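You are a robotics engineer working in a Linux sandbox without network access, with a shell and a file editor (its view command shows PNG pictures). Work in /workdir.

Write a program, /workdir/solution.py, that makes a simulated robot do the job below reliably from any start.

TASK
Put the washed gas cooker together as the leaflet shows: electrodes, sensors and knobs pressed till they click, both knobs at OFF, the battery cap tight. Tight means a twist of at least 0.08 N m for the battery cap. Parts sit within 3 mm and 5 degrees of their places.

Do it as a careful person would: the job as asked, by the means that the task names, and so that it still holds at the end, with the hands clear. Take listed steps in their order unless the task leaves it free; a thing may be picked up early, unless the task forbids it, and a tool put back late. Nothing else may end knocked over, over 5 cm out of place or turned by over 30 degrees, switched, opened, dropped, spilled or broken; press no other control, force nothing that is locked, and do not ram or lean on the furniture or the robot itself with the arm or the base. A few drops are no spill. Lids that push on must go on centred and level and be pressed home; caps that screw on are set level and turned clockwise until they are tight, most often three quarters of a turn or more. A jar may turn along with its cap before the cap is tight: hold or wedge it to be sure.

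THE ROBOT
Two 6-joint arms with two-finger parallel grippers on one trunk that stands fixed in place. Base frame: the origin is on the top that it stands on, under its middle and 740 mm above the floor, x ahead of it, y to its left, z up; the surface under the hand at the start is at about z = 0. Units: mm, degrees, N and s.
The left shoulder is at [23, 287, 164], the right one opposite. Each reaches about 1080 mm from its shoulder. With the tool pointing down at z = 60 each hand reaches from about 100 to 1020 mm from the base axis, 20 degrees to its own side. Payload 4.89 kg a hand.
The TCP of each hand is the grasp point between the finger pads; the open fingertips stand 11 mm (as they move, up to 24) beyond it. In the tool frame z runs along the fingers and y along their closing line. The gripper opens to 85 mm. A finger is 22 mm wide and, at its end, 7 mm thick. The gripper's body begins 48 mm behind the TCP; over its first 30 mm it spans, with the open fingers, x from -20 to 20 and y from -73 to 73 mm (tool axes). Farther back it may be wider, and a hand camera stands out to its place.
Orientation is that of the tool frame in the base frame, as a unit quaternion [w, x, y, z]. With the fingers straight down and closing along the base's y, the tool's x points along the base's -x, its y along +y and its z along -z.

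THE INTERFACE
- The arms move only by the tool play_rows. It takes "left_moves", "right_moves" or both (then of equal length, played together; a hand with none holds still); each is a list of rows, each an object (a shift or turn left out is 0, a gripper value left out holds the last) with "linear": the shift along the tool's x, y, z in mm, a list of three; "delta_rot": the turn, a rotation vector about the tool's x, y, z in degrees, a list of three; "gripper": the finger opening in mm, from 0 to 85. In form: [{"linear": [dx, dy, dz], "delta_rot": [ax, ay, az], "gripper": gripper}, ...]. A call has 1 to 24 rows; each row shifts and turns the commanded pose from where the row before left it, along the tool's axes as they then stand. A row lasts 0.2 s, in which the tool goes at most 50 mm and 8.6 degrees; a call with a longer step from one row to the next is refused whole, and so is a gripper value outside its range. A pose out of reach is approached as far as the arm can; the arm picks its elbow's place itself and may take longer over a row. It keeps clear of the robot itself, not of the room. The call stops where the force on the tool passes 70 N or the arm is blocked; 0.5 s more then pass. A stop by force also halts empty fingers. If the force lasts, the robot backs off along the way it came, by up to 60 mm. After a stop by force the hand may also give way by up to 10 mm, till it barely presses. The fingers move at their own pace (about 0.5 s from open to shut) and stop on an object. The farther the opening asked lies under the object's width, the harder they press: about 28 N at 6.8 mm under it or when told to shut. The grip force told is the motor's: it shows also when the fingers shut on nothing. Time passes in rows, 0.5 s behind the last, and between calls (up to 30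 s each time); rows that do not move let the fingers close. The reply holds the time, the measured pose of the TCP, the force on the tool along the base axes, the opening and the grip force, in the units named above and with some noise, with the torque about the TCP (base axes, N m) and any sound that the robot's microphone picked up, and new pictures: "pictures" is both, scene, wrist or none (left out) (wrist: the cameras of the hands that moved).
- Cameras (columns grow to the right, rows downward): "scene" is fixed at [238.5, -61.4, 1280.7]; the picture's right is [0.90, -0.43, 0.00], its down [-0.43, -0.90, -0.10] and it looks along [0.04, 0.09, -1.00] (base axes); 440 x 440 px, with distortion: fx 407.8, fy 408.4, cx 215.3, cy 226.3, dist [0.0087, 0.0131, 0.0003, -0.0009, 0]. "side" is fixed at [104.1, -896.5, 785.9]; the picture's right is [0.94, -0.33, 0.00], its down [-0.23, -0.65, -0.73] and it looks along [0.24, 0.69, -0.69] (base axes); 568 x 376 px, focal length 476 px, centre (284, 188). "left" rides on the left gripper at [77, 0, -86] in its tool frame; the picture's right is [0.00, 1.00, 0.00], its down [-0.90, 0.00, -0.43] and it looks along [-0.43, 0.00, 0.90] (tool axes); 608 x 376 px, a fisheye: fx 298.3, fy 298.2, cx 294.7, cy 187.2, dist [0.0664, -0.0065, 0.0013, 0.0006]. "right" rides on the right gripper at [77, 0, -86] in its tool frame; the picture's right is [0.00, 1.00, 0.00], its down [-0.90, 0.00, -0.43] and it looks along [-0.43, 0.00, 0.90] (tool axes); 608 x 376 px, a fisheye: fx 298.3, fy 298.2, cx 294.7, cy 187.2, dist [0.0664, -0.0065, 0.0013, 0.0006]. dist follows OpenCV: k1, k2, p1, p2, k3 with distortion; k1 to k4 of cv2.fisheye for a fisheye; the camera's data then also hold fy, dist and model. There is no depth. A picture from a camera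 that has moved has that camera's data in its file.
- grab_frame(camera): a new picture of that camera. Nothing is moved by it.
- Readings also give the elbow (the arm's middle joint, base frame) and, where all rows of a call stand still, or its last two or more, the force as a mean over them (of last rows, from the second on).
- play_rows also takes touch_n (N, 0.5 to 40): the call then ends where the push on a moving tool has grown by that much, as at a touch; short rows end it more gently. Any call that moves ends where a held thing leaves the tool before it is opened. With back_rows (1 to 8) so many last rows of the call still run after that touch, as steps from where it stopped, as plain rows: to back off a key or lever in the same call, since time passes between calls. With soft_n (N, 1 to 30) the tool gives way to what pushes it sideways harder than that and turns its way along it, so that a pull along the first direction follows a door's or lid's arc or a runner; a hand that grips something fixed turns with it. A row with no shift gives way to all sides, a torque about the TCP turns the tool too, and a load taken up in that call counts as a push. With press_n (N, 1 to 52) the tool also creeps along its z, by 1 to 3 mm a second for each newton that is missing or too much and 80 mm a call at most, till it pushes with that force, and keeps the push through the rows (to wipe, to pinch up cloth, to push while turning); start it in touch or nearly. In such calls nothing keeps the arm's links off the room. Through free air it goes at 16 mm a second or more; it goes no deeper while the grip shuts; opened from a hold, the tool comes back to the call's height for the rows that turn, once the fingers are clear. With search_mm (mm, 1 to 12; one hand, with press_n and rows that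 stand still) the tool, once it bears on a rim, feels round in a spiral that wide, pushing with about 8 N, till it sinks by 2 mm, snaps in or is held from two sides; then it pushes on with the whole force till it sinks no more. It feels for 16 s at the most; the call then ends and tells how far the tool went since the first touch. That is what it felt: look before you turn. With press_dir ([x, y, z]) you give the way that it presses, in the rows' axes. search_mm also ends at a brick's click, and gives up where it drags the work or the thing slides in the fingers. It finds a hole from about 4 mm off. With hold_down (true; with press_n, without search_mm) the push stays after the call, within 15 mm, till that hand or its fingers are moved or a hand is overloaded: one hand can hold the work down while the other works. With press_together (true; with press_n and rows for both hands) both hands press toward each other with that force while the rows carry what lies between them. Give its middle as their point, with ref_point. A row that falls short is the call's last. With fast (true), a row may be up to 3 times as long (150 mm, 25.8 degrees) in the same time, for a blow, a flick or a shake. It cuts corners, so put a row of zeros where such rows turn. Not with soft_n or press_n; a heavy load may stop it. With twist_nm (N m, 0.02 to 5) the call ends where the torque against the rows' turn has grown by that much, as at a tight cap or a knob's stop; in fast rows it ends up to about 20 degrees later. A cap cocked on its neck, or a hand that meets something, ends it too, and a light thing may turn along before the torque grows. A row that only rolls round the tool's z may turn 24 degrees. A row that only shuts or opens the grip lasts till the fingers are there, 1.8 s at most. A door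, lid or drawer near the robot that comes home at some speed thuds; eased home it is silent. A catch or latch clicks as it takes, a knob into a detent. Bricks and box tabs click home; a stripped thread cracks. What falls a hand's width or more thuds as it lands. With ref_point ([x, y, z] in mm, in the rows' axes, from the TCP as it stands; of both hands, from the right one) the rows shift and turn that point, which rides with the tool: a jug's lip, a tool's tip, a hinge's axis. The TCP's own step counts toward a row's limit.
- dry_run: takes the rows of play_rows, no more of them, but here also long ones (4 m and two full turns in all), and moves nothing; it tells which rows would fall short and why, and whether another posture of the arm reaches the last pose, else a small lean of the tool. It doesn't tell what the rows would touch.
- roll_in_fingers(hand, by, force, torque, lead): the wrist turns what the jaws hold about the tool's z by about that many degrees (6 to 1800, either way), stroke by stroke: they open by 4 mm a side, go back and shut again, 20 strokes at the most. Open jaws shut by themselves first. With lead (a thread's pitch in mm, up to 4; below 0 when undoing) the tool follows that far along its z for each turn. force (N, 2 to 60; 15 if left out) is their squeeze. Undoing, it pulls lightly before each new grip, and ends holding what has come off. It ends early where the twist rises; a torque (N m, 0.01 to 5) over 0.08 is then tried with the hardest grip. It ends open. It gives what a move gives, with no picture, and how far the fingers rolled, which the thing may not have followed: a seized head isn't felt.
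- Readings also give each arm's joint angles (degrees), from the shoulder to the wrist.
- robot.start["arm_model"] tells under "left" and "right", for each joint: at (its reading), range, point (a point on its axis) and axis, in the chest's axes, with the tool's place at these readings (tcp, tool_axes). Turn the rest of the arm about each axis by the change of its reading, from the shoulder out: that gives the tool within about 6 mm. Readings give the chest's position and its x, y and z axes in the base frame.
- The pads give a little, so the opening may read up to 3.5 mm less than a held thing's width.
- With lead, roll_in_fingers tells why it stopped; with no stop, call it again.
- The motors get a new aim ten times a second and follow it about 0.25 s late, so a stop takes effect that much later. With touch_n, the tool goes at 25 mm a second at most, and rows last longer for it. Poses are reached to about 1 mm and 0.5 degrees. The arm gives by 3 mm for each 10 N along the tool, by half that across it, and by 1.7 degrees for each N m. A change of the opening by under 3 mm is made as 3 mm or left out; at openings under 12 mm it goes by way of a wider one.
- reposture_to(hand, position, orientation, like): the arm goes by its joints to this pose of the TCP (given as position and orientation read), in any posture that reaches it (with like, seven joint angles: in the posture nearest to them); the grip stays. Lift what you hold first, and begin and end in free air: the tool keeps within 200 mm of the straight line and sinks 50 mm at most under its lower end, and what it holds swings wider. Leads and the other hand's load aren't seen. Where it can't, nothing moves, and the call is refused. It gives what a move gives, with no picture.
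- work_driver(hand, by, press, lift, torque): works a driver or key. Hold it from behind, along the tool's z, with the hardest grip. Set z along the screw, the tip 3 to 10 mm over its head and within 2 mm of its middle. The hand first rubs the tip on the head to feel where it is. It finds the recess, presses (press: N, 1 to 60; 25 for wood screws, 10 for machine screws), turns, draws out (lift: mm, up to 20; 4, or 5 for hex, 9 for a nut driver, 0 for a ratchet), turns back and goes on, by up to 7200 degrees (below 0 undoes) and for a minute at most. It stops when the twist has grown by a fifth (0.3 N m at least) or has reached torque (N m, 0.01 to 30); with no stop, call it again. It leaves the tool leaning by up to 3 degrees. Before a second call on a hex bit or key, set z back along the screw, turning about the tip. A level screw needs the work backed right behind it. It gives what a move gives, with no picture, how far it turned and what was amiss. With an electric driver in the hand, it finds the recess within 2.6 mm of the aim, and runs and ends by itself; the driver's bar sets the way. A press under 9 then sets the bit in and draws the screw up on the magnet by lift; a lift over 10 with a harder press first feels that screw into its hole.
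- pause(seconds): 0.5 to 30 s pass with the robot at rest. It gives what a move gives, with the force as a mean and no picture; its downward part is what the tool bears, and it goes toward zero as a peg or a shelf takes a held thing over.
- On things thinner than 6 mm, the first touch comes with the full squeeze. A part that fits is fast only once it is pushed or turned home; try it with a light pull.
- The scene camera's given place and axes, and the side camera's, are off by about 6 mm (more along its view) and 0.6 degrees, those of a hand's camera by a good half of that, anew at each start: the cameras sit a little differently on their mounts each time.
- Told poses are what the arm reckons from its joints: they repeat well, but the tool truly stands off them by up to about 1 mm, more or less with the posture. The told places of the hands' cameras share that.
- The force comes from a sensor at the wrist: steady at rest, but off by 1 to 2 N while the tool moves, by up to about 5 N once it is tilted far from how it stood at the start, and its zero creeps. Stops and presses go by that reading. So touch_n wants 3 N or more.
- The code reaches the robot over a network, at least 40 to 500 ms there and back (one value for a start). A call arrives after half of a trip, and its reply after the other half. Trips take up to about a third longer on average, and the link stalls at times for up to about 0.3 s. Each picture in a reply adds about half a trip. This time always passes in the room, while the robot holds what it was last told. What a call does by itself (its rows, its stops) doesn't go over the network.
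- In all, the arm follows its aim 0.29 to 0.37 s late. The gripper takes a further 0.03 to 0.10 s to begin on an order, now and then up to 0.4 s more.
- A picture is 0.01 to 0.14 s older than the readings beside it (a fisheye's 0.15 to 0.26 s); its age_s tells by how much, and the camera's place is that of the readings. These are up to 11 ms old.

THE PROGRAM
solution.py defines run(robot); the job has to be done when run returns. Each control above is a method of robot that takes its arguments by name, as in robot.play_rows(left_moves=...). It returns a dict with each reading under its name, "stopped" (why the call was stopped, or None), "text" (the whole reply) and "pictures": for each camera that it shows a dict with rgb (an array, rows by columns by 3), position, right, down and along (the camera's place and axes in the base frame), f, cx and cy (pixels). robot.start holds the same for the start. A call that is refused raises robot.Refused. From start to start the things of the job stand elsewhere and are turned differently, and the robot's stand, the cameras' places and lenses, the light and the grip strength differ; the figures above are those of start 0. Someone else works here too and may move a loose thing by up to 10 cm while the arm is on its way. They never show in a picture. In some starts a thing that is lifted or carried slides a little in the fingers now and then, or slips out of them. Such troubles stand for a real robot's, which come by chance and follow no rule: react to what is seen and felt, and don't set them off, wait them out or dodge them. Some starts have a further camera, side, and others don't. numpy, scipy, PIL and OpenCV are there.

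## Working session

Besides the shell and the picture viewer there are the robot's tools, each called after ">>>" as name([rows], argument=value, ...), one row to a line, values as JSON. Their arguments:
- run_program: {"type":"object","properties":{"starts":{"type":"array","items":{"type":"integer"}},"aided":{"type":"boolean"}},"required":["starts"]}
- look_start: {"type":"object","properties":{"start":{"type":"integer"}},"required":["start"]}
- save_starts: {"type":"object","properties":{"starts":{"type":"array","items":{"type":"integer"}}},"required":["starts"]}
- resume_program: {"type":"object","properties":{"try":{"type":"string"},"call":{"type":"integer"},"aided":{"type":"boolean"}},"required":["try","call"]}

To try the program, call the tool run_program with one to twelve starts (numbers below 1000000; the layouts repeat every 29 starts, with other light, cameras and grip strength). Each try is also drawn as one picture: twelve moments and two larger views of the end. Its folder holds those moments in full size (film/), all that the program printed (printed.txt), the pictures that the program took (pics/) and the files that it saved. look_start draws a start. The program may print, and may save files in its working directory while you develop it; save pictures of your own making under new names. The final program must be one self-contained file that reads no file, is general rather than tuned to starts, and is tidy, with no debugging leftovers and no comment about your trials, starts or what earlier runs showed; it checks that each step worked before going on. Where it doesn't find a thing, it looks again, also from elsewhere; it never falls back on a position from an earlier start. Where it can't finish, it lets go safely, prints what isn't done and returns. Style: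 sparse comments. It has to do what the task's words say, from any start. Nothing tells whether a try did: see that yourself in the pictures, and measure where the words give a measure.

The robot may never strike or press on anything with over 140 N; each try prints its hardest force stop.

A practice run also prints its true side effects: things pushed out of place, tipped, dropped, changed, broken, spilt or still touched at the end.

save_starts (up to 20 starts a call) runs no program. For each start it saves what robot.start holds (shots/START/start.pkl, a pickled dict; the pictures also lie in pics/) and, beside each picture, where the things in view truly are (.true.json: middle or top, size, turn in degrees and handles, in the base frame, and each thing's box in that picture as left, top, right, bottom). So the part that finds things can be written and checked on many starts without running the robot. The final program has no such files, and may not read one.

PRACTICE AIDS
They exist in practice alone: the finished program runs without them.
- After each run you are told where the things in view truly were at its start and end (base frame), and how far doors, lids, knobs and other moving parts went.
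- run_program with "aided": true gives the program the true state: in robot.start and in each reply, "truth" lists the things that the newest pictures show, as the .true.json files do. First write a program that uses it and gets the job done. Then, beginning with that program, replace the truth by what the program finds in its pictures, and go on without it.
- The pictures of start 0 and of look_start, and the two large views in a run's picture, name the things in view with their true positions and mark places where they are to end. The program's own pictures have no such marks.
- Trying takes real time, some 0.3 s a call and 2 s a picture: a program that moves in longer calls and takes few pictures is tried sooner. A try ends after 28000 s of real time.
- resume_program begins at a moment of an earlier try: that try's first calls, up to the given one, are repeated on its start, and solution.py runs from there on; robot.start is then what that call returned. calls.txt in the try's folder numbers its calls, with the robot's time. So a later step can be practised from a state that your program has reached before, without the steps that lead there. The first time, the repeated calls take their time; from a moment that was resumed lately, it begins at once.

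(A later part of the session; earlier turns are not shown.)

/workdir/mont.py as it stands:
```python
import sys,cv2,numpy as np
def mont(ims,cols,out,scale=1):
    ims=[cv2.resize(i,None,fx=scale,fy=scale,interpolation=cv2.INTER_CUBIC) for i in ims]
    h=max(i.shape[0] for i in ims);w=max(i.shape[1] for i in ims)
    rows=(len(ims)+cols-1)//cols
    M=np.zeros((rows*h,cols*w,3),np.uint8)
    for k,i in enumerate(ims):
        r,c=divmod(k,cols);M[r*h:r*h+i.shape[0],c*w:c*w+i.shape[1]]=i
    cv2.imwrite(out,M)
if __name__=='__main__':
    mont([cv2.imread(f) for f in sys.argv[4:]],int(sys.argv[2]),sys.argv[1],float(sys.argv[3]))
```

```bash
cd /workdir && cat src/h_scout.py src/hh_track.py
```

```text
# ---------------------------------------------------------------- looking round

class Scout:
    """Finds the cooker and the parts with the hands' cameras."""
    FOUND, SURE = 0.3, 0.45

    def __init__(self, bench):
        self.bench = bench
        self.mistaken = []

    def get_bearings(self):
        bench, start = self.bench, self.bench.robot.start
        views = [hand.view(start) for hand in bench.hands]
        for name in {'scene', 'side'} & set(start['pictures']):
            views.append(View(start['pictures'][name]))
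            views[-1].hide_robot(np.vstack([hand.balls() for hand in bench.hands]))
        bench.cooker = find_cooker(views, (300, -600), (620, 700), 4)
        cells, views = self.table_cells(), []
        wanted = np.ones(len(cells))
        for hand, least in zip(self.nearest_first(bench.hands, bench.cooker[:3, 3]), (18, 5)):
            bench.park(hand.other)
            self.calibrate(hand) or self.calibrate(hand, 30)
            if hand.calibrated:
                views += self.look_over(hand, cells, wanted, 225, least)
        if not bench.ready_hands:
            raise Trouble('the cooker is not to be seen')
        self.identify(views, cells)
        for thing in bench.loose:
            if thing.score < self.SURE and thing in bench.things:
                bench.things.remove(thing)
                self.search(thing.middle, 50, views)
        if bench.missing():
            self.search()

    @staticmethod
    def nearest_first(hands, point):
        return sorted(hands, key=lambda hand: norm(hand.arm.base - point))

    def calibrate(self, hand, twist=0):
        """Looks at the cooker from three sides to learn its place and, the first time, how the hand's camera sits."""
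        bench, views = self.bench, []
        middle = bench.cooker[:3, 3]
        toward = compass(heading_of(hand.arm.base - middle))
        for yaw in np.array([90, 0, -90]) + twist:
            poses = bench.reachable(hand, [shift(*(middle + toward * d)[:2], 225) @ facing(yaw + t)
                                           for d in range(20, 270, 60) for t in (0, 20, -20)])
            if poses:
                with suppress(Trouble):
                    views.append(bench.travel(hand, poses[0][0], look=True))
        if len(views) < 3:
            return False
        C = find_cooker(views, middle[:2] - 110, middle[:2] + 110, 2)
        views = [bench.uncovered(view, hand, C) for view in views]

        def prepare(x):
            for view in views:
                view.remount(x[4:])

        loose = np.r_[5, 5, 0.4, 2, np.array([3, 3, 4, 0.4, 0.4, 0.4]) * (0.01 if hand.calibrated else 1)]
        x, met, seen = fit(views, cooker_edges, lambda x: C @ upright(*x[:4]), np.r_[np.zeros(4), hand.mount], loose,
                           (10, 8, 6, 4, 3, 2, 2, 1.5), prepare)
        print('calibrated', hand.side, np.round((C @ upright(*x[:4]))[:3, 3], 1), np.round(x[4:], 2), round(met, 2), round(seen, 2))  #D
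        if met > 0.45:
            bench.move_cooker(C @ upright(*x[:4]))
            hand.mount, hand.calibrated = x[4:], True
            bench.leaflet = find_leaflet(views, bench.cooker) if bench.leaflet is None else bench.leaflet
        return met > 0.45

    def table_cells(self):
        bench = self.bench
        cells = Chart((10, -600), (780, 601), 25).points(5).reshape(-1, 3) + bench.cooker[1, 3] * Y
        local = bench.on_plate(cells)
        free = (np.abs(local[:, 1]) > 220) | (local[:, 0] < -140)
        for x, y, radius in [(*hand.arm.base[:2], 85) for hand in bench.hands] + [(0, 0, 50)]:
            free &= norm(cells[:, :2] - [x, y]) > radius
        return cells[free]

    def look_over(self, hand, cells, wanted, height, least):
        """Takes pictures as long as one shows enough of the cells that are still wanted."""
        bench, views = self.bench, []
        low, high = cells.min(0) - bench.rng.uniform(0, 80, 3), cells.max(0) + 80
        options = bench.reachable(hand, [
            shift(x, y, height) @ facing(yaw) for x in np.arange(low[0], high[0], 80)
            for y in np.arange(low[1], high[1], 80) for yaw in range(0, 360, 45)])
        if not options or wanted.sum() < least:
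            return views
        blank = View(bench.robot.start['pictures'][hand.side], hand.first_pose)
        blank.hide_fingers(85)
        covers = np.array([sharpness(blank.eye, spots).clip(0, 1) * blank.shows(spots) for spots in (
            apply(blank.tool @ inverse(T), cells) for T, _ in options)])
        while True:
            gains = covers @ wanted / (1 + np.abs(np.array([q for _, q in options]) - hand.joints).max(1) / 300)
            i = gains.argmax()
            if gains[i] < least:
                return views
            covers[i] = 0
            with suppress(Trouble):
                bench.park(hand.other)
                view = bench.travel(hand, options[i][0], 85, look=True)
                views.append(view)
                wanted *= 1 - 0.9 * sharpness(view.eye, cells).clip(0, 1) * self.of_table(view).shows(cells)

    def of_table(self, view):
        return view.without(apply(self.bench.cooker, BODY))

    def wood_in(self, view):
        return tone_of(self.of_table(view), self.table_cells())

    def search(self, near=None, radius=150, earlier=()):
        """Looks afresh round a point, or over the whole table."""
        cells, views = self.table_cells(), list(earlier)
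        if near is not None:
            cells = cells[norm(cells[:, :2] - near[:2]) < radius]
        wanted = np.ones(len(cells))
        if len(cells):
            for hand in sorted(self.bench.ready_hands, key=lambda hand: hand.parked):
                views += self.look_over(hand, cells, wanted, *((200, 5) if near is None else (170, 2)))
            self.identify(views, cells)

    def look_down_on(self, hand, point, T):
        """A picture from right above a point, taken with the hand as near to the pose T as may be."""
        options = self.bench.reachable(hand, [
            shift(*point + compass(yaw) * 60 + height * Z) @ facing(yaw, lean) for height in (65, 100, 140)
            for yaw in range(0, 360, 20) for lean in (0, -20)])
        if not options:
            return None
        costs = [np.abs(q - hand.arm.joints(T)).max() + 2 * P[2, 3] - 500 * (P[2, 2] < -0.99) for P, q in options]
        return self.bench.travel(hand, options[np.argmin(costs)][0], look=True)

    def spot(self, thing, view):
        """Where a picture shows a lying part that may have rolled or turned a little; and how well."""
        kind, middle, view.wood = thing.kind, thing.middle, self.wood_in(view)
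        restings = [shift(z=middle[2] - kind.shape.radius) @ T for T in kind.restings()[:24]]
        poses = Search([view], middle[:2] - 60, middle[:2] + 60).candidates(
            kind, restings, lambda xy: norm(xy - middle[:2]) < 12, 1)
        return max((judge(Thing(kind, T), [view]) for T in [thing.pose] + poses), key=lambda found: found[1] or 0)

    def vacant(self, xy):
        bench = self.bench
        local = bench.on_plate(xy)
        free = (np.abs(local[..., 1]) > PLATE[0, 1] + 2) | (local[..., 0] < -PLATE[0, 0] - 2)
        free &= np.abs(xy[..., 1] - bench.cooker[1, 3]) < 595
        for x, y, bore, radius, _ in [post for t in bench.loose for post in t.kind.posts(t.pose)]:
            window = np.ix_(np.abs(xy[:, 0, 0] - x) < radius, np.abs(xy[0, :, 1] - y) < radius)
            away = norm(xy[window] - [x, y])
            free[window] &= (away > radius) | (away < bore)
        return free

    def racked(self, kind):
        """The poses in which a part may stand in the rack."""
        holes = [(0, 0, 4)] if kind is BATTERY else [(0, y, 9) for y in RACK_HOLES if kind in PINS]
        return [host.pose @ shift(*hole) for host in self.bench.loose if host.kind is RACK for hole in holes]

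    def perches(self, kind, views):
        """Where a slim part may be if it is not on the table: in the rack, or lying on another part."""
        poses = self.racked(kind)
        for host in self.bench.loose:
            if kind in PINS and host.kind not in (*PINS, BATTERY, KNOB) and host.kind.shape.bore < 30:
                corners = apply(host.pose, host.kind.hull())
                search = Search(views, corners.min(0)[:2] - 30, corners.max(0)[:2] + 30)
                restings = [shift(z=corners[:, 2].max()) @ T for T in kind.restings()]
                poses += search.candidates(kind, restings, lambda xy: host.kind.bears(host.pose, xy), 2)
        return poses

    def identify(self, views, cells):
        """Forgets the things that have left their places, and seeks all that are missing."""
        bench, views = self.bench, [self.of_table(view) for view in views]
        low, high = cells.min(0)[:2] - 40, cells.max(0)[:2] + 40
        for thing in bench.loose:
            if norm((cells - thing.middle)[:, :2]).min() < 30 and (judge(thing, views)[1] or 1) < 0.15:
                print('  gone', thing.kind.name, np.round(thing.middle), judge(thing, views)[1])  #D
                bench.things.remove(thing)
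        self.seek([kind for kind in bench.missing() if not isinstance(kind, Rod)], views, Search(views, low, high))
        self.seek([kind for kind in bench.missing() if kind is BATTERY], views, Search(views, low, high))
        known = [apply(thing.pose, piece) for thing in bench.loose for piece in thing.kind.pieces()]
        self.seek([kind for kind in bench.missing() if kind in PINS], views,
                  Search([view.without(*known) for view in views], low, high))
        print('  missing', [k.name for k in bench.missing()], len(views))  #D

    def seek(self, wanted, views, search):
        """Shares the spots where something seems to be among the wanted kinds, so that they fit best in all."""
        sites = []
        for kind in dict.fromkeys(wanted):
            for T in search.candidates(kind, kind.restings(), self.vacant, 10 if kind in PINS else 6):
                self.note_site(sites, Thing(kind, T), search.views, 0.7 if kind is BATTERY and tilt_of(T) > 45 else 1)
            for T in self.perches(kind, views) if isinstance(kind, Rod) else []:
                self.note_site(sites, Thing(kind, T), views, 0.9 if tilt_of(T) > 45 else 1.05)
        scores = np.array([[site[kind].score if kind in site else 0 for site in sites] for kind in wanted], ndmin=2)
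        for i, j in zip(*linear_sum_assignment(scores, maximize=True)):
            if scores[i, j] > 0:
                self.bench.add(sites[j][wanted[i]])
                t = self.bench.things[-1]; print('  found', t.kind.name, np.round(t.middle), round(heading_of(t.pose[:3, 2 * t.lying])), round(t.score, 2))  #D

    def credit(self, thing):
        """A guess counts for less where the hand has gone for such a part in vain."""
        return 0.8 ** sum(other.kind is thing.kind and thing.beside(other) for other in self.mistaken)

    def note_site(self, sites, thing, views, trust):
        """A site holds, for each kind of part, the best guess at one spot."""
        thing.pose, score = judge(thing, views)
        thing.score = trust * (score or 0) * self.credit(thing)
        if thing.score > self.FOUND and not any(thing.beside(t) for t in self.bench.loose if isinstance(t.kind, Rod)):
            site = next((site for site in sites if any(map(thing.beside, site.values()))), None)
            if site is None:
                sites.append({thing.kind: thing})
            elif thing.kind not in site or thing.score > site[thing.kind].score:
                site[thing.kind] = thing


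# ---------------------------------------------------------------- parts that have gone astray

class Tracker(Scout):
    """Finds a part again that was moved or has fallen, and may lie any way up, on the table or on the cooker."""
    LEAD, FALLEN, PLAIN = 0.17, 0.35, 0.52
    fruitless = 0

    def seek_again(self, thing, mistaken=False):
        bench = self.bench
        if mistaken:
            self.mistaken.append(copy.copy(thing))
        if bench.over_cooker(thing.middle) or thing.perched or thing.overturned:
            return self.hunt(thing)
        lacking = bench.missing().count(thing.kind)
        bench.things.remove(thing)
        self.search(thing.middle)
        if bench.missing().count(thing.kind) > lacking:
            self.examine(thing.kind, thing.middle)

    def hunt(self, thing, keep=False):
        self.bench.things.remove(thing)
        if not self.examine(thing.kind, thing.middle):
            self.bench.add(thing) if keep else self.comb(thing.kind, thing.middle, 330)

    def search_everywhere(self, kind):
        """Each search that fails makes the next one less choosy."""
        self.search()
        if not any(thing.kind is kind for thing in self.bench.loose):
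            if not self.comb(kind, self.bench.cooker[:3, 3], 1500):
                self.fruitless += 1
                self.mistaken.clear()

    def comb(self, kind, centre, radius):
        """Looks over the table round a point, then on and behind the cooker; tells whether the part turned up."""
        bench, cells, views = self.bench, self.table_cells(), []
        cells = cells[norm((cells - centre)[:, :2]) < radius]
        wanted = np.ones(len(cells))
        for hand in sorted(bench.ready_hands, key=lambda hand: hand.parked):
            views += self.look_over(hand, cells, wanted, 200, 3)
        bench.robot.note_hunt(self, 'comb', kind, centre, len(views))  #D
        tiles = np.unique(((cells - centre)[:, :2] / 240).round(), axis=0) * 240 + centre[:2]
        leads = [lead for tile in tiles for lead in self.fallen(kind, views, tile, on_cooker=False)]
        spots = apply(bench.cooker, [(x, y, 0) for x in (0, 150) for y in (110, -110)])
        return self.follow_up(leads, views, 4) or any(
            self.examine(kind, spot) for spot in spots if norm((spot - centre)[:2]) < radius)

    def examine(self, kind, spot):
        """Looks at a spot from all sides; tells whether the part lies about there."""
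        if kind is BATTERY and self.bench.over_cooker(spot) and self.battery_in_tube():
            return True
        views = self.look_round(spot)
        self.bench.robot.note_hunt(self, 'examine', kind, spot, len(views))  #D
        leads = self.fallen(kind, views, spot[:2])
        if leads and leads[0].score > self.PLAIN and norm((leads[0].middle - spot)[:2]) < 80:
            self.bench.add(leads[0])
            return True
        return self.follow_up(leads, views, 2)

    def battery_in_tube(self):
        """A battery that slips over its tube may slide in; only its top shows then."""
        thing = Thing(BATTERY, self.vacancies(BATTERY)[0])
        found = self.bears_out(self.look_round(thing.middle), thing, 0.55)
        if found:
            self.bench.add(thing)
        return found

    @staticmethod
    def bears_out(views, thing, least):
        """Whether the pictures show a part where it should be."""
        if not views:
            return False
        T, met, seen = refine(views, thing.edges, thing.pose, (1, 1, 1, 0, 0, 1), (3, 2, 1.5, 1.5))
        print('  bears out', thing.kind.name, np.round((T - thing.pose)[:3, 3], 1), round(met, 2), round(seen, 2), len(views))  #D
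        return met > least

    def follow_up(self, leads, views, count):
        """Takes more pictures of the likeliest leads, and settles for the best if they bear it out."""
        spots, found = [], []
        for lead in sorted(leads, key=lambda lead: -lead.score):
            if len(spots) < count and lead.score > self.LEAD and all(norm(lead.middle - spot) > 30 for spot in spots):
                spots.append(lead.middle)
                views = views + self.look_round(lead.middle, 45)
                self.bench.robot.note_hunt(self, 'verify', lead.kind, lead.middle, len(views))  #D
                found += self.fallen(lead.kind, views, lead.middle[:2], 30)[:1]
                if found and found[-1].score > self.PLAIN:
                    break
        best = max(found, key=lambda thing: thing.score, default=None)
        if best and best.score > self.FALLEN - 0.05 * self.fruitless:
            self.bench.add(best)
            return True
        return False

    def look_round(self, spot, turned=0):
        bench, views = self.bench, []
        height = 185 if bench.over_cooker(spot, 60) else 150
        hands = sorted(bench.ready_hands, key=lambda hand: hand.parked)
        for extra, hand in itertools.product((turned, turned + 45, turned + 22), hands):
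            sides = heading_of(hand.arm.base - spot) + extra + np.array([-135, -45, 45, 135])
            for side in sides if len(views) < 3 else ():
                options = bench.reachable(hand, [
                    shift(*(spot + compass(side) * away + compass(side + twist) * 77)[:2], height + rise)
                    @ facing(side + twist) for rise in (0, 45, 90) for away in (100, 55, 10, 150, 200)
                    for twist in (180, 150, 210, 115, 245)[:3 + 2 * (away < 150)]])
                with suppress(Trouble):
                    bench.park(hand.other)
                    views += [bench.travel(hand, T, 85, look=True) for T, _ in options[:1]]
        return views

    def unexplained(self, view):
        """The view without the edges of all that is known to be there."""
        bench, whole, view = self.bench, view, view.without()
        view.whole = whole
        known = [(bench.cooker, cooker_edges), (bench.cooker @ shift(z=-PLATE_HEIGHT), lambda eye: PLATE_RIM[
            np.sum(np.cross(PLATE_RIM[:, 3:], Z) * (eye - PLATE_RIM[:, :3]), 1) < 0])]
        for T, edges in known + [(thing.pose, thing.edges) for thing in bench.things]:
            rows = moved(T, edges(apply(inverse(T), view.eye)))
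            ends = [view.project(rows[:, :3] + half * rows[:, 3:]) for half in (-2.5, 2.5)]
            cv2.polylines(view.free, np.stack(ends, 1).round().astype(np.int32), False, 0, 3)
        return view

    def relief(self, xy, reach):
        """How high whatever is known reaches, within some way of each point of a chart."""
        bench, pitch = self.bench, xy[1, 0, 0] - xy[0, 0, 0]
        heights = np.float32(PLATE_HEIGHT) * (bench.over_cooker(xy, reach) | bench.over_leaflet(xy, reach))
        for x, y, _, radius, top in sorted(bench.posts().tolist(), key=lambda post: post[4]):
            column, row = np.int32(([x, y] - xy[0, 0]) / pitch).tolist()[::-1]
            heights = np.maximum(heights, cv2.circle(0 * heights, (column, row), int((radius + reach) / pitch), top, -1))
        return heights

    def vacancies(self, kind):
        return [self.bench.cooker @ seat.pose for seat in self.bench.empty_seats if seat.kind is kind]

    def fallen(self, kind, views, spot, reach=130, on_cooker=True):
        """Guesses at where the part lies round a spot, the best first."""
        bench, found, size = self.bench, [], max(kind.shape.radius, kind.shape.height / 2)
        views = [view for view in views if norm(view.eye[:2] - spot) < 400]
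        for view in views:
            view.wood = self.wood_in(view)
        views = [self.unexplained(view) for view in views]
        wide = size > 40  # such a part may hang over the cooker's edge
        floors = (0, (0, 8, 16, 28, 40) if wide else (0, 8, 16)), (PLATE_HEIGHT, (0, 6, 14, 22, 32, 40))
        for floor, rises in floors[:1 + on_cooker]:
            def allowed(xy, props):
                there = bench.over_cooker(xy, size * wide) if floor else ~bench.over_cooker(xy, -size * wide)
                propped = self.relief(xy, size + 3) >= floor + np.reshape(props, (-1, 1, 1))
                return (np.abs(xy - spot).max(-1) < reach) & there & propped & ~bench.over_leaflet(xy, -size)

            some = views if floor or wide else [view.without(apply(bench.cooker, PLATE)) for view in views]
            searches = [Search(group, spot - reach - size - 10, spot + reach + size + 10, floor + np.arange(2, 170, 4))
                        for group in (some, [view.whole for view in views])[:2 if floor else 1] if group]
            poses = [T for T in (self.vacancies(kind) if floor else self.racked(kind)) if norm(T[:2, 3] - spot) < reach]
            for (tilt, attitudes), search in itertools.product(kind.tumblings().items(), searches):
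                restings = [shift(z=floor + rise) @ T for rise in rises for T in attitudes]
                props = [max(rise - 3, 3 * (0 < tilt < 90)) for rise in rises for _ in attitudes]
                poses += search.candidates(kind, restings, lambda xy: allowed(xy, props), {0: 6, 90: 10}.get(tilt, 3))
            found += [(self.weigh(Thing(kind, T), some), some) for T in poses]
        found.sort(key=lambda pair: -pair[0].score)
        found = sorted((self.weigh(thing, some, 14) if i < 2 and thing.score > 0.15 else thing
                        for i, (thing, some) in enumerate(found)), key=lambda thing: -thing.score)
        for t in found[:3]: print('  fallen?', np.round(t.middle), 'tilt', round(tilt_of(t.pose)), round(t.score, 2), getattr(t, 'why', ''))  #D
        return found

    def footing(self, thing):
        """Less than 1 if the part could not rest so: if it floats, overhangs its props, or sinks into them."""
        bench, points = self.bench, apply(thing.pose, thing.kind.surface())
        room = Room(bench.posts(), [bench.body(), bench.stand()], MAST, 0)
        gaps, sunk = (room.clearance(np.column_stack([points - drop * Z, 0 * points[:, 0]])[:, None]) for drop in (0, 3))
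        floating = gaps[(sunk < gaps - 1) | (gaps < -2)].min(initial=7)
        props = cv2.convexHull(points[gaps < max(gaps.min(), 0) + 2.5, :2].astype(np.float32))
        overhang = -cv2.pointPolygonTest(props, tuple(thing.middle[:2]), True)
        nested = (any(gap(T, thing.pose)[0] < 15 for T in self.vacancies(thing.kind))
                  or any(max(gap(T, thing.pose)[0] * 3, tilt_of(thing.pose)) < 9 for T in self.racked(thing.kind)))
        thing.feet = gaps.min(), overhang, nested  #D
        balanced = thing.kind in PINS and not thing.lying and not nested
        return (np.interp(gaps.min(), (-8, -3.5), (1 if nested else 0.4, 1)) * np.interp(floating, (2.5, 7), (1, 0.3))
                * np.interp(overhang, (4, 12), (1, 0.5)) * 0.75 ** balanced)

    @staticmethod
    def evidence(thing, views):
        """How well the views bear a part out, all of them: one alone is easily deceived."""
        met, seen = np.transpose([agreement(view, thing.kind.edges, thing.pose) for view in views])
        weights = np.minimum(seen, 0.6) + 1e-3
        colour = np.average([colour_match(thing.kind, thing.pose, view.whole) for view in views], weights=weights)
        met = np.exp(np.average(np.log(met + 0.03), weights=weights)) - 0.03
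        thing.why = [met, weights.sum(), colour]  #D
        return met * min(weights.sum() / 2, 1) ** 0.4 * (0.15 + 0.85 * colour) ** 0.4

    def weigh(self, thing, views, shakes=0):
        """Fits a part in all six degrees of freedom, either way up, and scores it. Shaking gets it out of a fit
        that is only nearly right."""
        kind, views, rng = thing.kind, best_views(thing, views, 8, 0.1, 0.12), self.bench.rng
        centre, loose = shift(z=kind.shape.height / 2), np.array([3, 3, 3, 12, 12, 0.001 if kind.round else 10])
        if len(views) < 2:
            return replace(thing, score=0)

        def nudged(T, x):
            return T @ centre @ frame(x[:3], x[3:]) @ inverse(centre)

        def fitted(T, spans=(4, 3, 2, 1.5, 1.5)):
            return nudged(T, fit(views, kind.edges, lambda x: nudged(T, x), np.zeros(6), loose, spans)[0])

        def rated(T):
            guess = Thing(kind, T)
            guess.score = self.evidence(guess, views) * self.footing(guess) * self.credit(guess)
            stem = np.mean([stem_contrast(view, T) for view in views]) if kind in PINS and guess.lying else 0
            guess.why = np.round([*guess.why, *guess.feet, stem], 2)  #D
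            return guess.score * (0.9 if guess.overturned else 1) * (1 + 1.5 * min(stem, 0.5)), rng.uniform(), guess

        rough = fitted(thing.pose, (18, 14, 12, 9, 7, 5, 4, 3)[4 * (kind.shape.radius < 40):])
        best = max(rated(fitted(T)) for T in kind.alikes(rough))
        for shake in rng.normal(0, 1, (shakes, 6)) * loose * np.repeat([0.6, min(0.5, 20 / kind.shape.radius)], 3):
            starts = kind.alikes(best[2].pose)[:2]
            best = max(best, rated(fitted(nudged(starts[rng.integers(len(starts))], shake))))
        guess = best[2]
        guess.pose = self.at_rest(guess)
        if kind is KNOB and tilt_of(guess.pose) < 30:
            guess.pose = line_up_knob(views[0].whole, guess.pose)[0]
        return guess

    @staticmethod
    def at_rest(thing):
        """The pose set level if it is nearly so, and down on the table or the plate if it nearly touches it."""
        kind, axis = thing.kind, thing.pose[:3, 2]
        tilt = tilt_of(thing.pose)
        tilt = next((level for level in (0, 90, 180) if abs(tilt - level) < 5), tilt)
        spin = turn(Z, 180) if kind.round else np.eye(4)
        T = turn(Z, heading_of(axis)) @ turn(Y, tilt) @ spin
        if not kind.round:
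            T = T @ turn(Z, heading_of((inverse(T) @ thing.pose)[:3, 0]))
        T = shift(*thing.middle) @ T @ shift(z=-kind.shape.height / 2)
        lowest = wrap(apply(T, kind.corners())[:, 2].min(), PLATE_HEIGHT)
        return shift(z=-lowest) @ T if abs(lowest) < 2.5 else T
```

```bash
cd /workdir && sed -n 1,110p runs/026_start155/debug.txt | cut -c1-200
```

```text
calibrated right [ 447.6 -105.    61.5] [-1.64 -3.41 -2.59 -0.09 -0.23 -0.05] 0.74 0.85
calibrated left [ 447.4 -104.8   61.5] [0.34 2.8  4.52 0.14 0.46 0.23] 0.68 0.79
  found rack [259. -92.   9.] 5 0.79
  found large spill ring [120. 239.   7.] 0 0.6
  found small spill ring [ 322. -398.    7.] 0 0.64
  found large burner head [ 308. -619.   10.] 0 0.75
  found small burner head [237. 285.  10.] 0 0.71
  found large flame ring [260. 103.   6.] 0 0.75
  found small flame ring [ 199. -493.    6.] 0 0.72
  found large burner cap [ 556. -586.    7.] 0 0.85
  found small burner cap [423. 206.   7.] 0 0.73
  found pan support [577. 257.   4.] -2 0.8
  found pan support [ 536. -427.    4.] 86 0.75
  found knob bezel [ 172. -166.    4.] 0 0.63
  found knob bezel [116. -83.   4.] 0 0.63
  found gas knob [156. 112.  12.] 0 0.67
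  found gas knob [ 177. -362.   12.] 0 0.76
  found battery cap [ 169. -291.   12.] 0 0.89
  found battery [ 291. -134.   25.] 0 0.57
  found flame sensor [ 266. -222.    4.] -63 0.75
  found flame sensor [ 127. -176.    4.] -97 0.77
  found spark electrode [195. -91.   4.] -83 0.65
  found spark electrode [176. -42.   4.] 84 0.65
  missing [] 18
== 0 flame sensor 0 # 31 134.8
  plan shift left [ 266. -222.    4.] tilt 90 3.0 9 55 [ 51. 173.  -0.] 34.6 [322. 161.   4.] 90
  look [ 259.5 -206.5    4.4] [1.  0.9] 0.59 [1.03 0.55] False
   #35 play_rows {'touch_n': 3} stopped in row 16 (left hand): the force on the tool changed by as much as was asked; the commanded pose now l 
  at [-0.1  0.1  1.1] [-0.5 -0.4  1.4]
  shut [-0.   0.2  0.3] [-0.3 -0.2  0.4] 0.0
  missing ['flame sensor'] 3
  hunt examine flame sensor [ 267. -221.    4.] 4 # 47 cpu 31
  fallen? [258. -98.  25.] tilt 137 0.3 [ 0.44  2.4   0.37 -4.01  1.42  0.    0.3 ]
  fallen? [ 325. -195.   70.] tilt 115 0.23 [ 0.25  2.4   0.78 -2.22 -0.06  0.    0.52]
  fallen? [340. -96.  70.] tilt 66 0.21 [ 0.35  1.8   0.19 -1.57  0.74  0.    0.08]
  hunt verify flame sensor [258. -98.  25.] 8 # 52 cpu 45
  fallen? [251. -96.  27.] tilt 51 0.18 [ 0.22  4.55  0.48 -3.23  3.2   0.    0.32]
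  fallen? [250. -83.  20.] tilt 99 0.15 [ 0.18  4.43  0.51 -3.43 -4.27  0.    0.06]
  fallen? [259. -93.  20.] tilt 42 0.14 [ 0.27  4.81  0.34 -5.63 -3.88  0.    0.22]
  hunt verify flame sensor [ 325. -195.   70.] 12 # 57 cpu 51
  fallen? [ 312. -201.   29.] tilt 98 0.24 [ 0.36  3.44  0.27 -2.07  0.37  0.    0.09]
  fallen? [ 313. -168.   28.] tilt 90 0.24 [ 0.36  3.48  0.26 -2.56  0.28  0.    0.07]
  fallen? [ 313. -171.   29.] tilt 97 0.23 [ 0.34  3.53  0.27 -2.08  0.39  0.    0.08]
flame sensor: it is not in the hand
== 0 flame sensor 1 # 57 274.8
  plan shift left [ 127. -176.    4.] tilt 90 8.5 9 55 [118. 104. -32.] 40.5 [258. 210.   4.] 90
  look [ 129.8 -160.5    4.4] [1.  0.5] 0.72 [1.35 0.82] False
   #62 play_rows {'touch_n': 3} stopped in row 15 (left hand): the force on the tool changed by as much as was asked; the commanded pose now l 
  at [0.4 0.3 0.3] [-2.1 -0.4 -0.9]
  shut [0.4 0.3 0.3] [-2.2 -0.5 -0.8] 8.8
  lifted [-1.7  0.1 -2.5] 8.8 50
   #67 play_rows {'touch_n': 3} stopped in row 12 (left hand): the force on the tool changed by as much as was asked; the commanded pose now l 
  set down [ 0.3 -0.4 -0. ] [-0.5 -0.1 -0.5] 8.8
== 0 flame sensor 2 # 69 324.2
  plan direct right [250. 195.   4.] tilt 90 1.7 9 55 [-79. 136.  17.] 15.3 [517. -31.  68.] 0
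  look [258.9 210.2   4.4] [1.  0.1] 0.74 [1.54 0.7 ] False
   #76 play_rows {'touch_n': 3} stopped in row 15 (right hand): the force on the tool changed by as much as was asked; the commanded pose now  
  at [-0.  -0.7  0.5] [-0.2  1.2  0.2]
  shut [-0.1 -0.8  0.5] [ 0.2  1.4 -0.2] 8.8
  lifted [ 0.1  1.  -1.1] 8.8 50
  in hand [-0.2  0.2  0. ] 0.53 slid [ 0.3  0.5 -4.5] 0.47 8.8
  cooker [-0.   0.   0.8] [ 0.03  0.08 -0.18] 0.72 0.34
   #85 play_rows {'touch_n': 4} stopped in row 9 (right hand): the force on the tool changed by as much as was asked; the commanded pose now l 
  down [ 0.2 -0.2  1.2] [0.4 2.6 1.2] 8.8 False
   #86 play_rows {'press_n': 24, 'press_dir': [-0.9061293605145155, -0.004218321108198919, 0.42297965409766924]} None {'heard': 'snap'}
  pressed [ 0.6  0.6 -4. ] [-2.2  2.  18.8] 8.8 True
  cooker [0.5 0.  0.8] [ 0.01  0.1  -0.19] 0.69 0.49
  seated [-0.1  0.3 -0.3] [-0.  0.  0.] 0.56 0.6
== 1 flame sensor 0 # 88 375.3
flame sensor: it had to be sought
SKIP the flame sensor could not be fitted
== 2 spark electrode 0 # 88 375.3
  plan direct left [176. -42.   4.] tilt 90 1.7 9 55 [119. 108. -26.] 14.9 [518.  24.  68.] 0
  look [175.  -58.6   4.4] [0.4 0.9] 0.53 [1.22 0.56] False
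   #94 play_rows {'touch_n': 3} stopped in row 15 (left hand): the force on the tool changed by as much as was asked; the commanded pose now l 
  at [-0.6  1.1  0.9] [-1.4 -0.7 -0.3]
  shut [-0.7  1.   0.8] [-1.2 -0.6 -0.6] 9.2
  lifted [-1.1 -0.3 -1.8] 9.2 50
  in hand [0.3 0.5 0. ] 0.55 slid [ 0.1  0.6 -3.3] 0.55 8.8
  cooker [-0.3  0.   0.4] [-0.05  0.02  0.07] 0.74 0.76
   #100 play_rows {'touch_n': 4} stopped in row 9 (left hand): the force on the tool changed by as much as was asked; the commanded pose now li 
  down [0.2 0.3 1.8] [-1.   0.  -1.6] 8.8 False
   #101 play_rows {'press_n': 24, 'press_dir': [-0.905442727863607, 0.00286585670716466, 0.424458777061147]} None {'heard': 'snap'}
  pressed [-0.2 -0.3 -3.3] [-5.7 -0.1 20.8] 8.8 True
  cooker [-0.2  0.3  0.7] [-0.05  0.02  0.04] 0.71 0.94
  seated [-0.6 -0.   0.2] [-0. -0.  0.] 0.59 0.59
== 3 spark electrode 0 # 103 417.7
  plan shift left [195. -91.   4.] tilt 90 0.0 9 55 [119. 135.  -0.] 30.9 [170.  12.   4.] 90
  look [193.5 -74.9   4.4] [0.9 0.5] 0.75 [1.63 0.43] False
   #108 play_rows {'touch_n': 3} stopped in row 16 (left hand): the force on the tool changed by as much as was asked; the commanded pose now l 
  at [-0.1  0.3  0.2] [-0.1  0.   0.6]
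  shut [-0.1  0.4  0.2] [0.6 0.3 0.3] 8.8
  lifted [-0.4  0.3 -0.1] 8.8 49
   #113 play_rows {'touch_n': 3} stopped in row 12 (left hand): the force on the tool changed by as much as was asked; the commanded pose now l 
  set down [ 0.2 -0.3  0. ] [-0.4 -0.1  0.6] 8.8
== 3 spark electrode 1 # 115 447.9
  plan direct right [170.  -5.   4.] tilt 90 1.7 9 55 [-113.  113.   25.] 15.9 [ 507. -187.   68.] 0
  look [171.   12.4   4.4] [1.2 0.3] 0.66 [1.15 0.57] False
   #121 play_rows {'touch_n': 3} stopped in row 14 (right hand): the force on the tool changed by as much as was asked; the commanded pose now  
  at [ 0.1 -0.4  0.4] [0.3 0.4 1. ]
  shut [ 0.  -0.5  0.4] [0.2 0.6 0. ] 8.8
  lifted [ 0.1  1.3 -0.6] 8.8 50
  in hand [-0.8  0.3  0. ] 0.48 slid [-0.1  0.6 -2.6] 0.56 8.8
  cooker [ 0.4 -0.1  1. ] [ 0.07  0.11 -0.16] 0.73 0.55
   #129 play_rows {'touch_n': 4} stopped in row 9 (right hand): the force on the tool changed by as much as was asked; the commanded pose now l 
  down [0.6 0.3 1.3] [0.4 3.1 0.6] 8.8 False
   #130 play_rows {'press_n': 24, 'press_dir': [-0.9062759247968495, 0.0025507501324350534, 0.4226788873452008]} None {'heard': 'snap'}
  pressed [ 1.2  1.4 -0.7] [-0.9  4.6 23.1] 8.8 True
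  cooker [ 0.8 -0.2  0.9] [ 0.08  0.16 -0.07] 0.71 0.75
  seated [ 0.1  0.2 -0.1] [ 0.  0. -0.] 0.63 0.59
```

```bash
cd /workdir && cat dev/pics.py; cat dev/load.py | head -80; ls runs/026_start155/pics | sed -n 20,50p
```

```text
import sys; sys.path.insert(0,'/workdir/dev')
from load import *
run=sys.argv[1]; ns=[int(a) for a in sys.argv[3].split(',')]; mode=sys.argv[2]
L=readlog(run); ims=[]
for n in ns:
    n2=next(k for k in range(n,len(L)) if L[k][2].get('pictures'))
    for c,p in L[n2][2]['pictures'].items():
        im=cv2.rotate(bgr(p['rgb']),cv2.ROTATE_180)
        im=(255*(im/255.)**0.75).astype(np.uint8)
        if mode=='z': im=cv2.resize(im[90:300,190:440],None,fx=1.7,fy=1.7,interpolation=cv2.INTER_CUBIC)
        ims.append(label(im.copy(),f'{n2} {L[n2][3]}'))
if os.path.exists('/tmp/a.png'): os.remove('/tmp/a.png')
grid(ims,3 if mode=='z' else 2)
import glob,pickle,json,sys,os,cv2,numpy as np
sys.path.insert(0,'/workdir')
from mont import mont
for _f in sorted(glob.glob('/workdir/src/*.py')): exec(compile(open(_f).read(),_f,'exec'))
def pk(f): return pickle.load(open(f,'rb'))
def bgr(a): return np.ascontiguousarray(a[...,::-1])
def tool_of(rd,h):
    M=np.eye(4);M[:3,:3]=Rotation.from_quat(np.roll(rd[h+'_orientation'],-1)).as_matrix();M[:3,3]=rd[h+'_position'];return M
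def oldview(l,mount=np.zeros(6)):
    v=View(l[2],mount,tool_of(l[3],l[1]));v.hide_fingers(l[3][l[1]+'_width']);return v
def overlay(v,T,E,scale=3,half=None,centre=None,g=0.8,mask=False):
    uv=v.project(apply(T,E[:,:3]))
    im=v.rgb.copy()
    if mask: im[v.free==0]=im[v.free==0]*.6+[0,0,90]
    c=np.round(uv.mean(0) if centre is None else v.project(np.array(centre,float))).astype(int)
    if half:
        hx,hy=half if isinstance(half,tuple) else (half,half)
        im=cv2.copyMakeBorder(im,400,400,400,400,0);c=np.clip(c,0,[607,375]);im=im[c[1]+400-hy:c[1]+400+hy,c[0]+400-hx:c[0]+400+hx];uv=uv-c+[hx,hy]
    im=(255*(im/max(1,im.max()))**g).astype(np.uint8)
    im=cv2.resize(bgr(im),None,fx=scale,fy=scale,interpolation=cv2.INTER_CUBIC)
    for p in uv: cv2.circle(im,tuple(np.round(((p+.5)*scale-.5)*8).astype(int).clip(-30000,30000)),8,(0,255,0),-1,cv2.LINE_AA,3)
    return cv2.rotate(im,cv2.ROTATE_180)
def freefit(views,model,P,names,spans=(5,3,2,1.5,1.5,1.5),mount=None):
    # model(P,eye_world)->world edges ; fit the named dims
    x=np.array([P[n] for n in names],float)
    def px(x):
        Q=dict(P);Q.update(zip(names,x));out=[]
        for v in views:
            if mount: v.remount(np.array([Q[mount+str(i)] for i in range(6)]))
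            out.append(model(Q,v.eye))
        return out
    for span in spans:
        sh=px(x);f=[seek_edges(v,s[:,:3],s[:,3:],span) for v,s in zip(views,sh)]
        uv,n,off,w0,seen=(np.concatenate(a) for a in zip(*f))
        J=[]
        for d in np.eye(len(x))*.02:
            s2=px(x+d);J.append(((np.vstack([v.project(s[:,:3]) for v,s in zip(views,s2)])-uv)*n).sum(1)/.02)
        J=np.clip(np.array(J).T,-30,30);st=np.zeros(len(x))
        for sc in (1,.5,.3,.3):
            w=w0/(1+((off-J@st)/(sc*span))**2)**2
            st=np.linalg.solve(J.T*w@J+np.eye(len(x))*.3,J.T*w@off)
        x=x+st
    px(x);P.update(zip(names,x));r=off-J@st
    print('met',round((w0*(abs(r)<1)).sum()/seen.sum(),2),'rms',round(np.sqrt((w*r*r).sum()/w.sum()),2),' '.join(f'{n}={P[n]:.2f}' for n in names))
def place(T,E): return np.hstack([apply(T,E[:,:3]),E[:,3:]@T[:3,:3].T])
def circ(r,z,c=(0,0),n=40): return circle(r,z,c,n)
def cont(rims,eye,c=(0,0),n=40,hole=False):
    circles=np.array([circle(r,z,c,n) for r,z in rims]);sight=circles[...,:3]-eye
    reach=(sight/-sight[...,2:]*np.cross(circles[...,3:],Z)).sum(-1)
    return circles[np.argmin(reach,0) if hole else np.argmax(reach,0),np.arange(n)]
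def seg(a,b,n): 
    a,b=np.array(a,float),np.array(b,float);return np.hstack([a+np.outer((np.arange(n)+.5)/n,b-a),np.tile((b-a)/norm(b-a),(n,1))])
def readlog(run):
    f=open(sorted(glob.glob(f'/workdir/runs/{run}*/log.pkl'),key=len)[0],'rb');out=[]
    while True:
        try: out.append(pickle.load(f))
        except Exception: return out
class FakeRobot:
    def __init__(s,start): s.start=start
def logviews(L,mounts=None):
    rdg=dict(L[0][2]);fr=FakeRobot(L[0][2]);H={s:Hand(fr,s,rdg) for s in('left','right')};H['left'].other,H['right'].other=H['right'],H['left']
    out=[]
    for n,(name,kw,r,tag) in enumerate(L):
        H['left'].note(r)
        for c in r.get('pictures',{}):
            if c in H:
                if mounts: H[c].mount=mounts[c]
                v=H[c].view(r);v.side=c;v.n=n;v.tag=tag;v.width=H[c].width;out.append(v)
    return out
def unproj(v,uv,z):
    from scipy.optimize import least_squares
    g=v.eye+v.pose[:3,2]*(z-v.eye[2])/v.pose[2,2]
    return least_squares(lambda p:v.project(np.array([*p,z]))-uv,g[:2]).x
def why(job,hand,T,w,thing,landing=True):
    q=hand.arm.joints(T)
    if q is None: return 'no ik'
    room=job.room(hand,thing,True);tb=hand_balls(w);near,far,hb=hand.arm.balls(q,tb)
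    c=[room.clearance(hb[:,i:i+1],landing)[0] for i in range(len(tb))];i=int(np.argmin(c))
    links=np.concatenate([near,far],1);links[...,3]+=8
    own=np.concatenate([near[:,:8],hand.arm.column[None]],1)
012_right.png
014_right.json
014_right.png
019_right.json
019_right.png
020_right.json
020_right.png
024_right.json
024_right.png
025_right.json
025_right.png
027_right.json
027_right.png
029_right.json
029_right.png
030_right.json
030_right.png
034_left.json
034_left.png
036_left.json
036_left.png
037_left.json
037_left.png
039_left.json
039_left.png
041_left.json
041_left.png
044_left.json
044_left.png
045_left.json
045_left.png
```

```bash
cd /workdir && python3 dev/pics.py 026_start155 f 36,39,41,44,45,47 && echo ok
```

```text
ok
```

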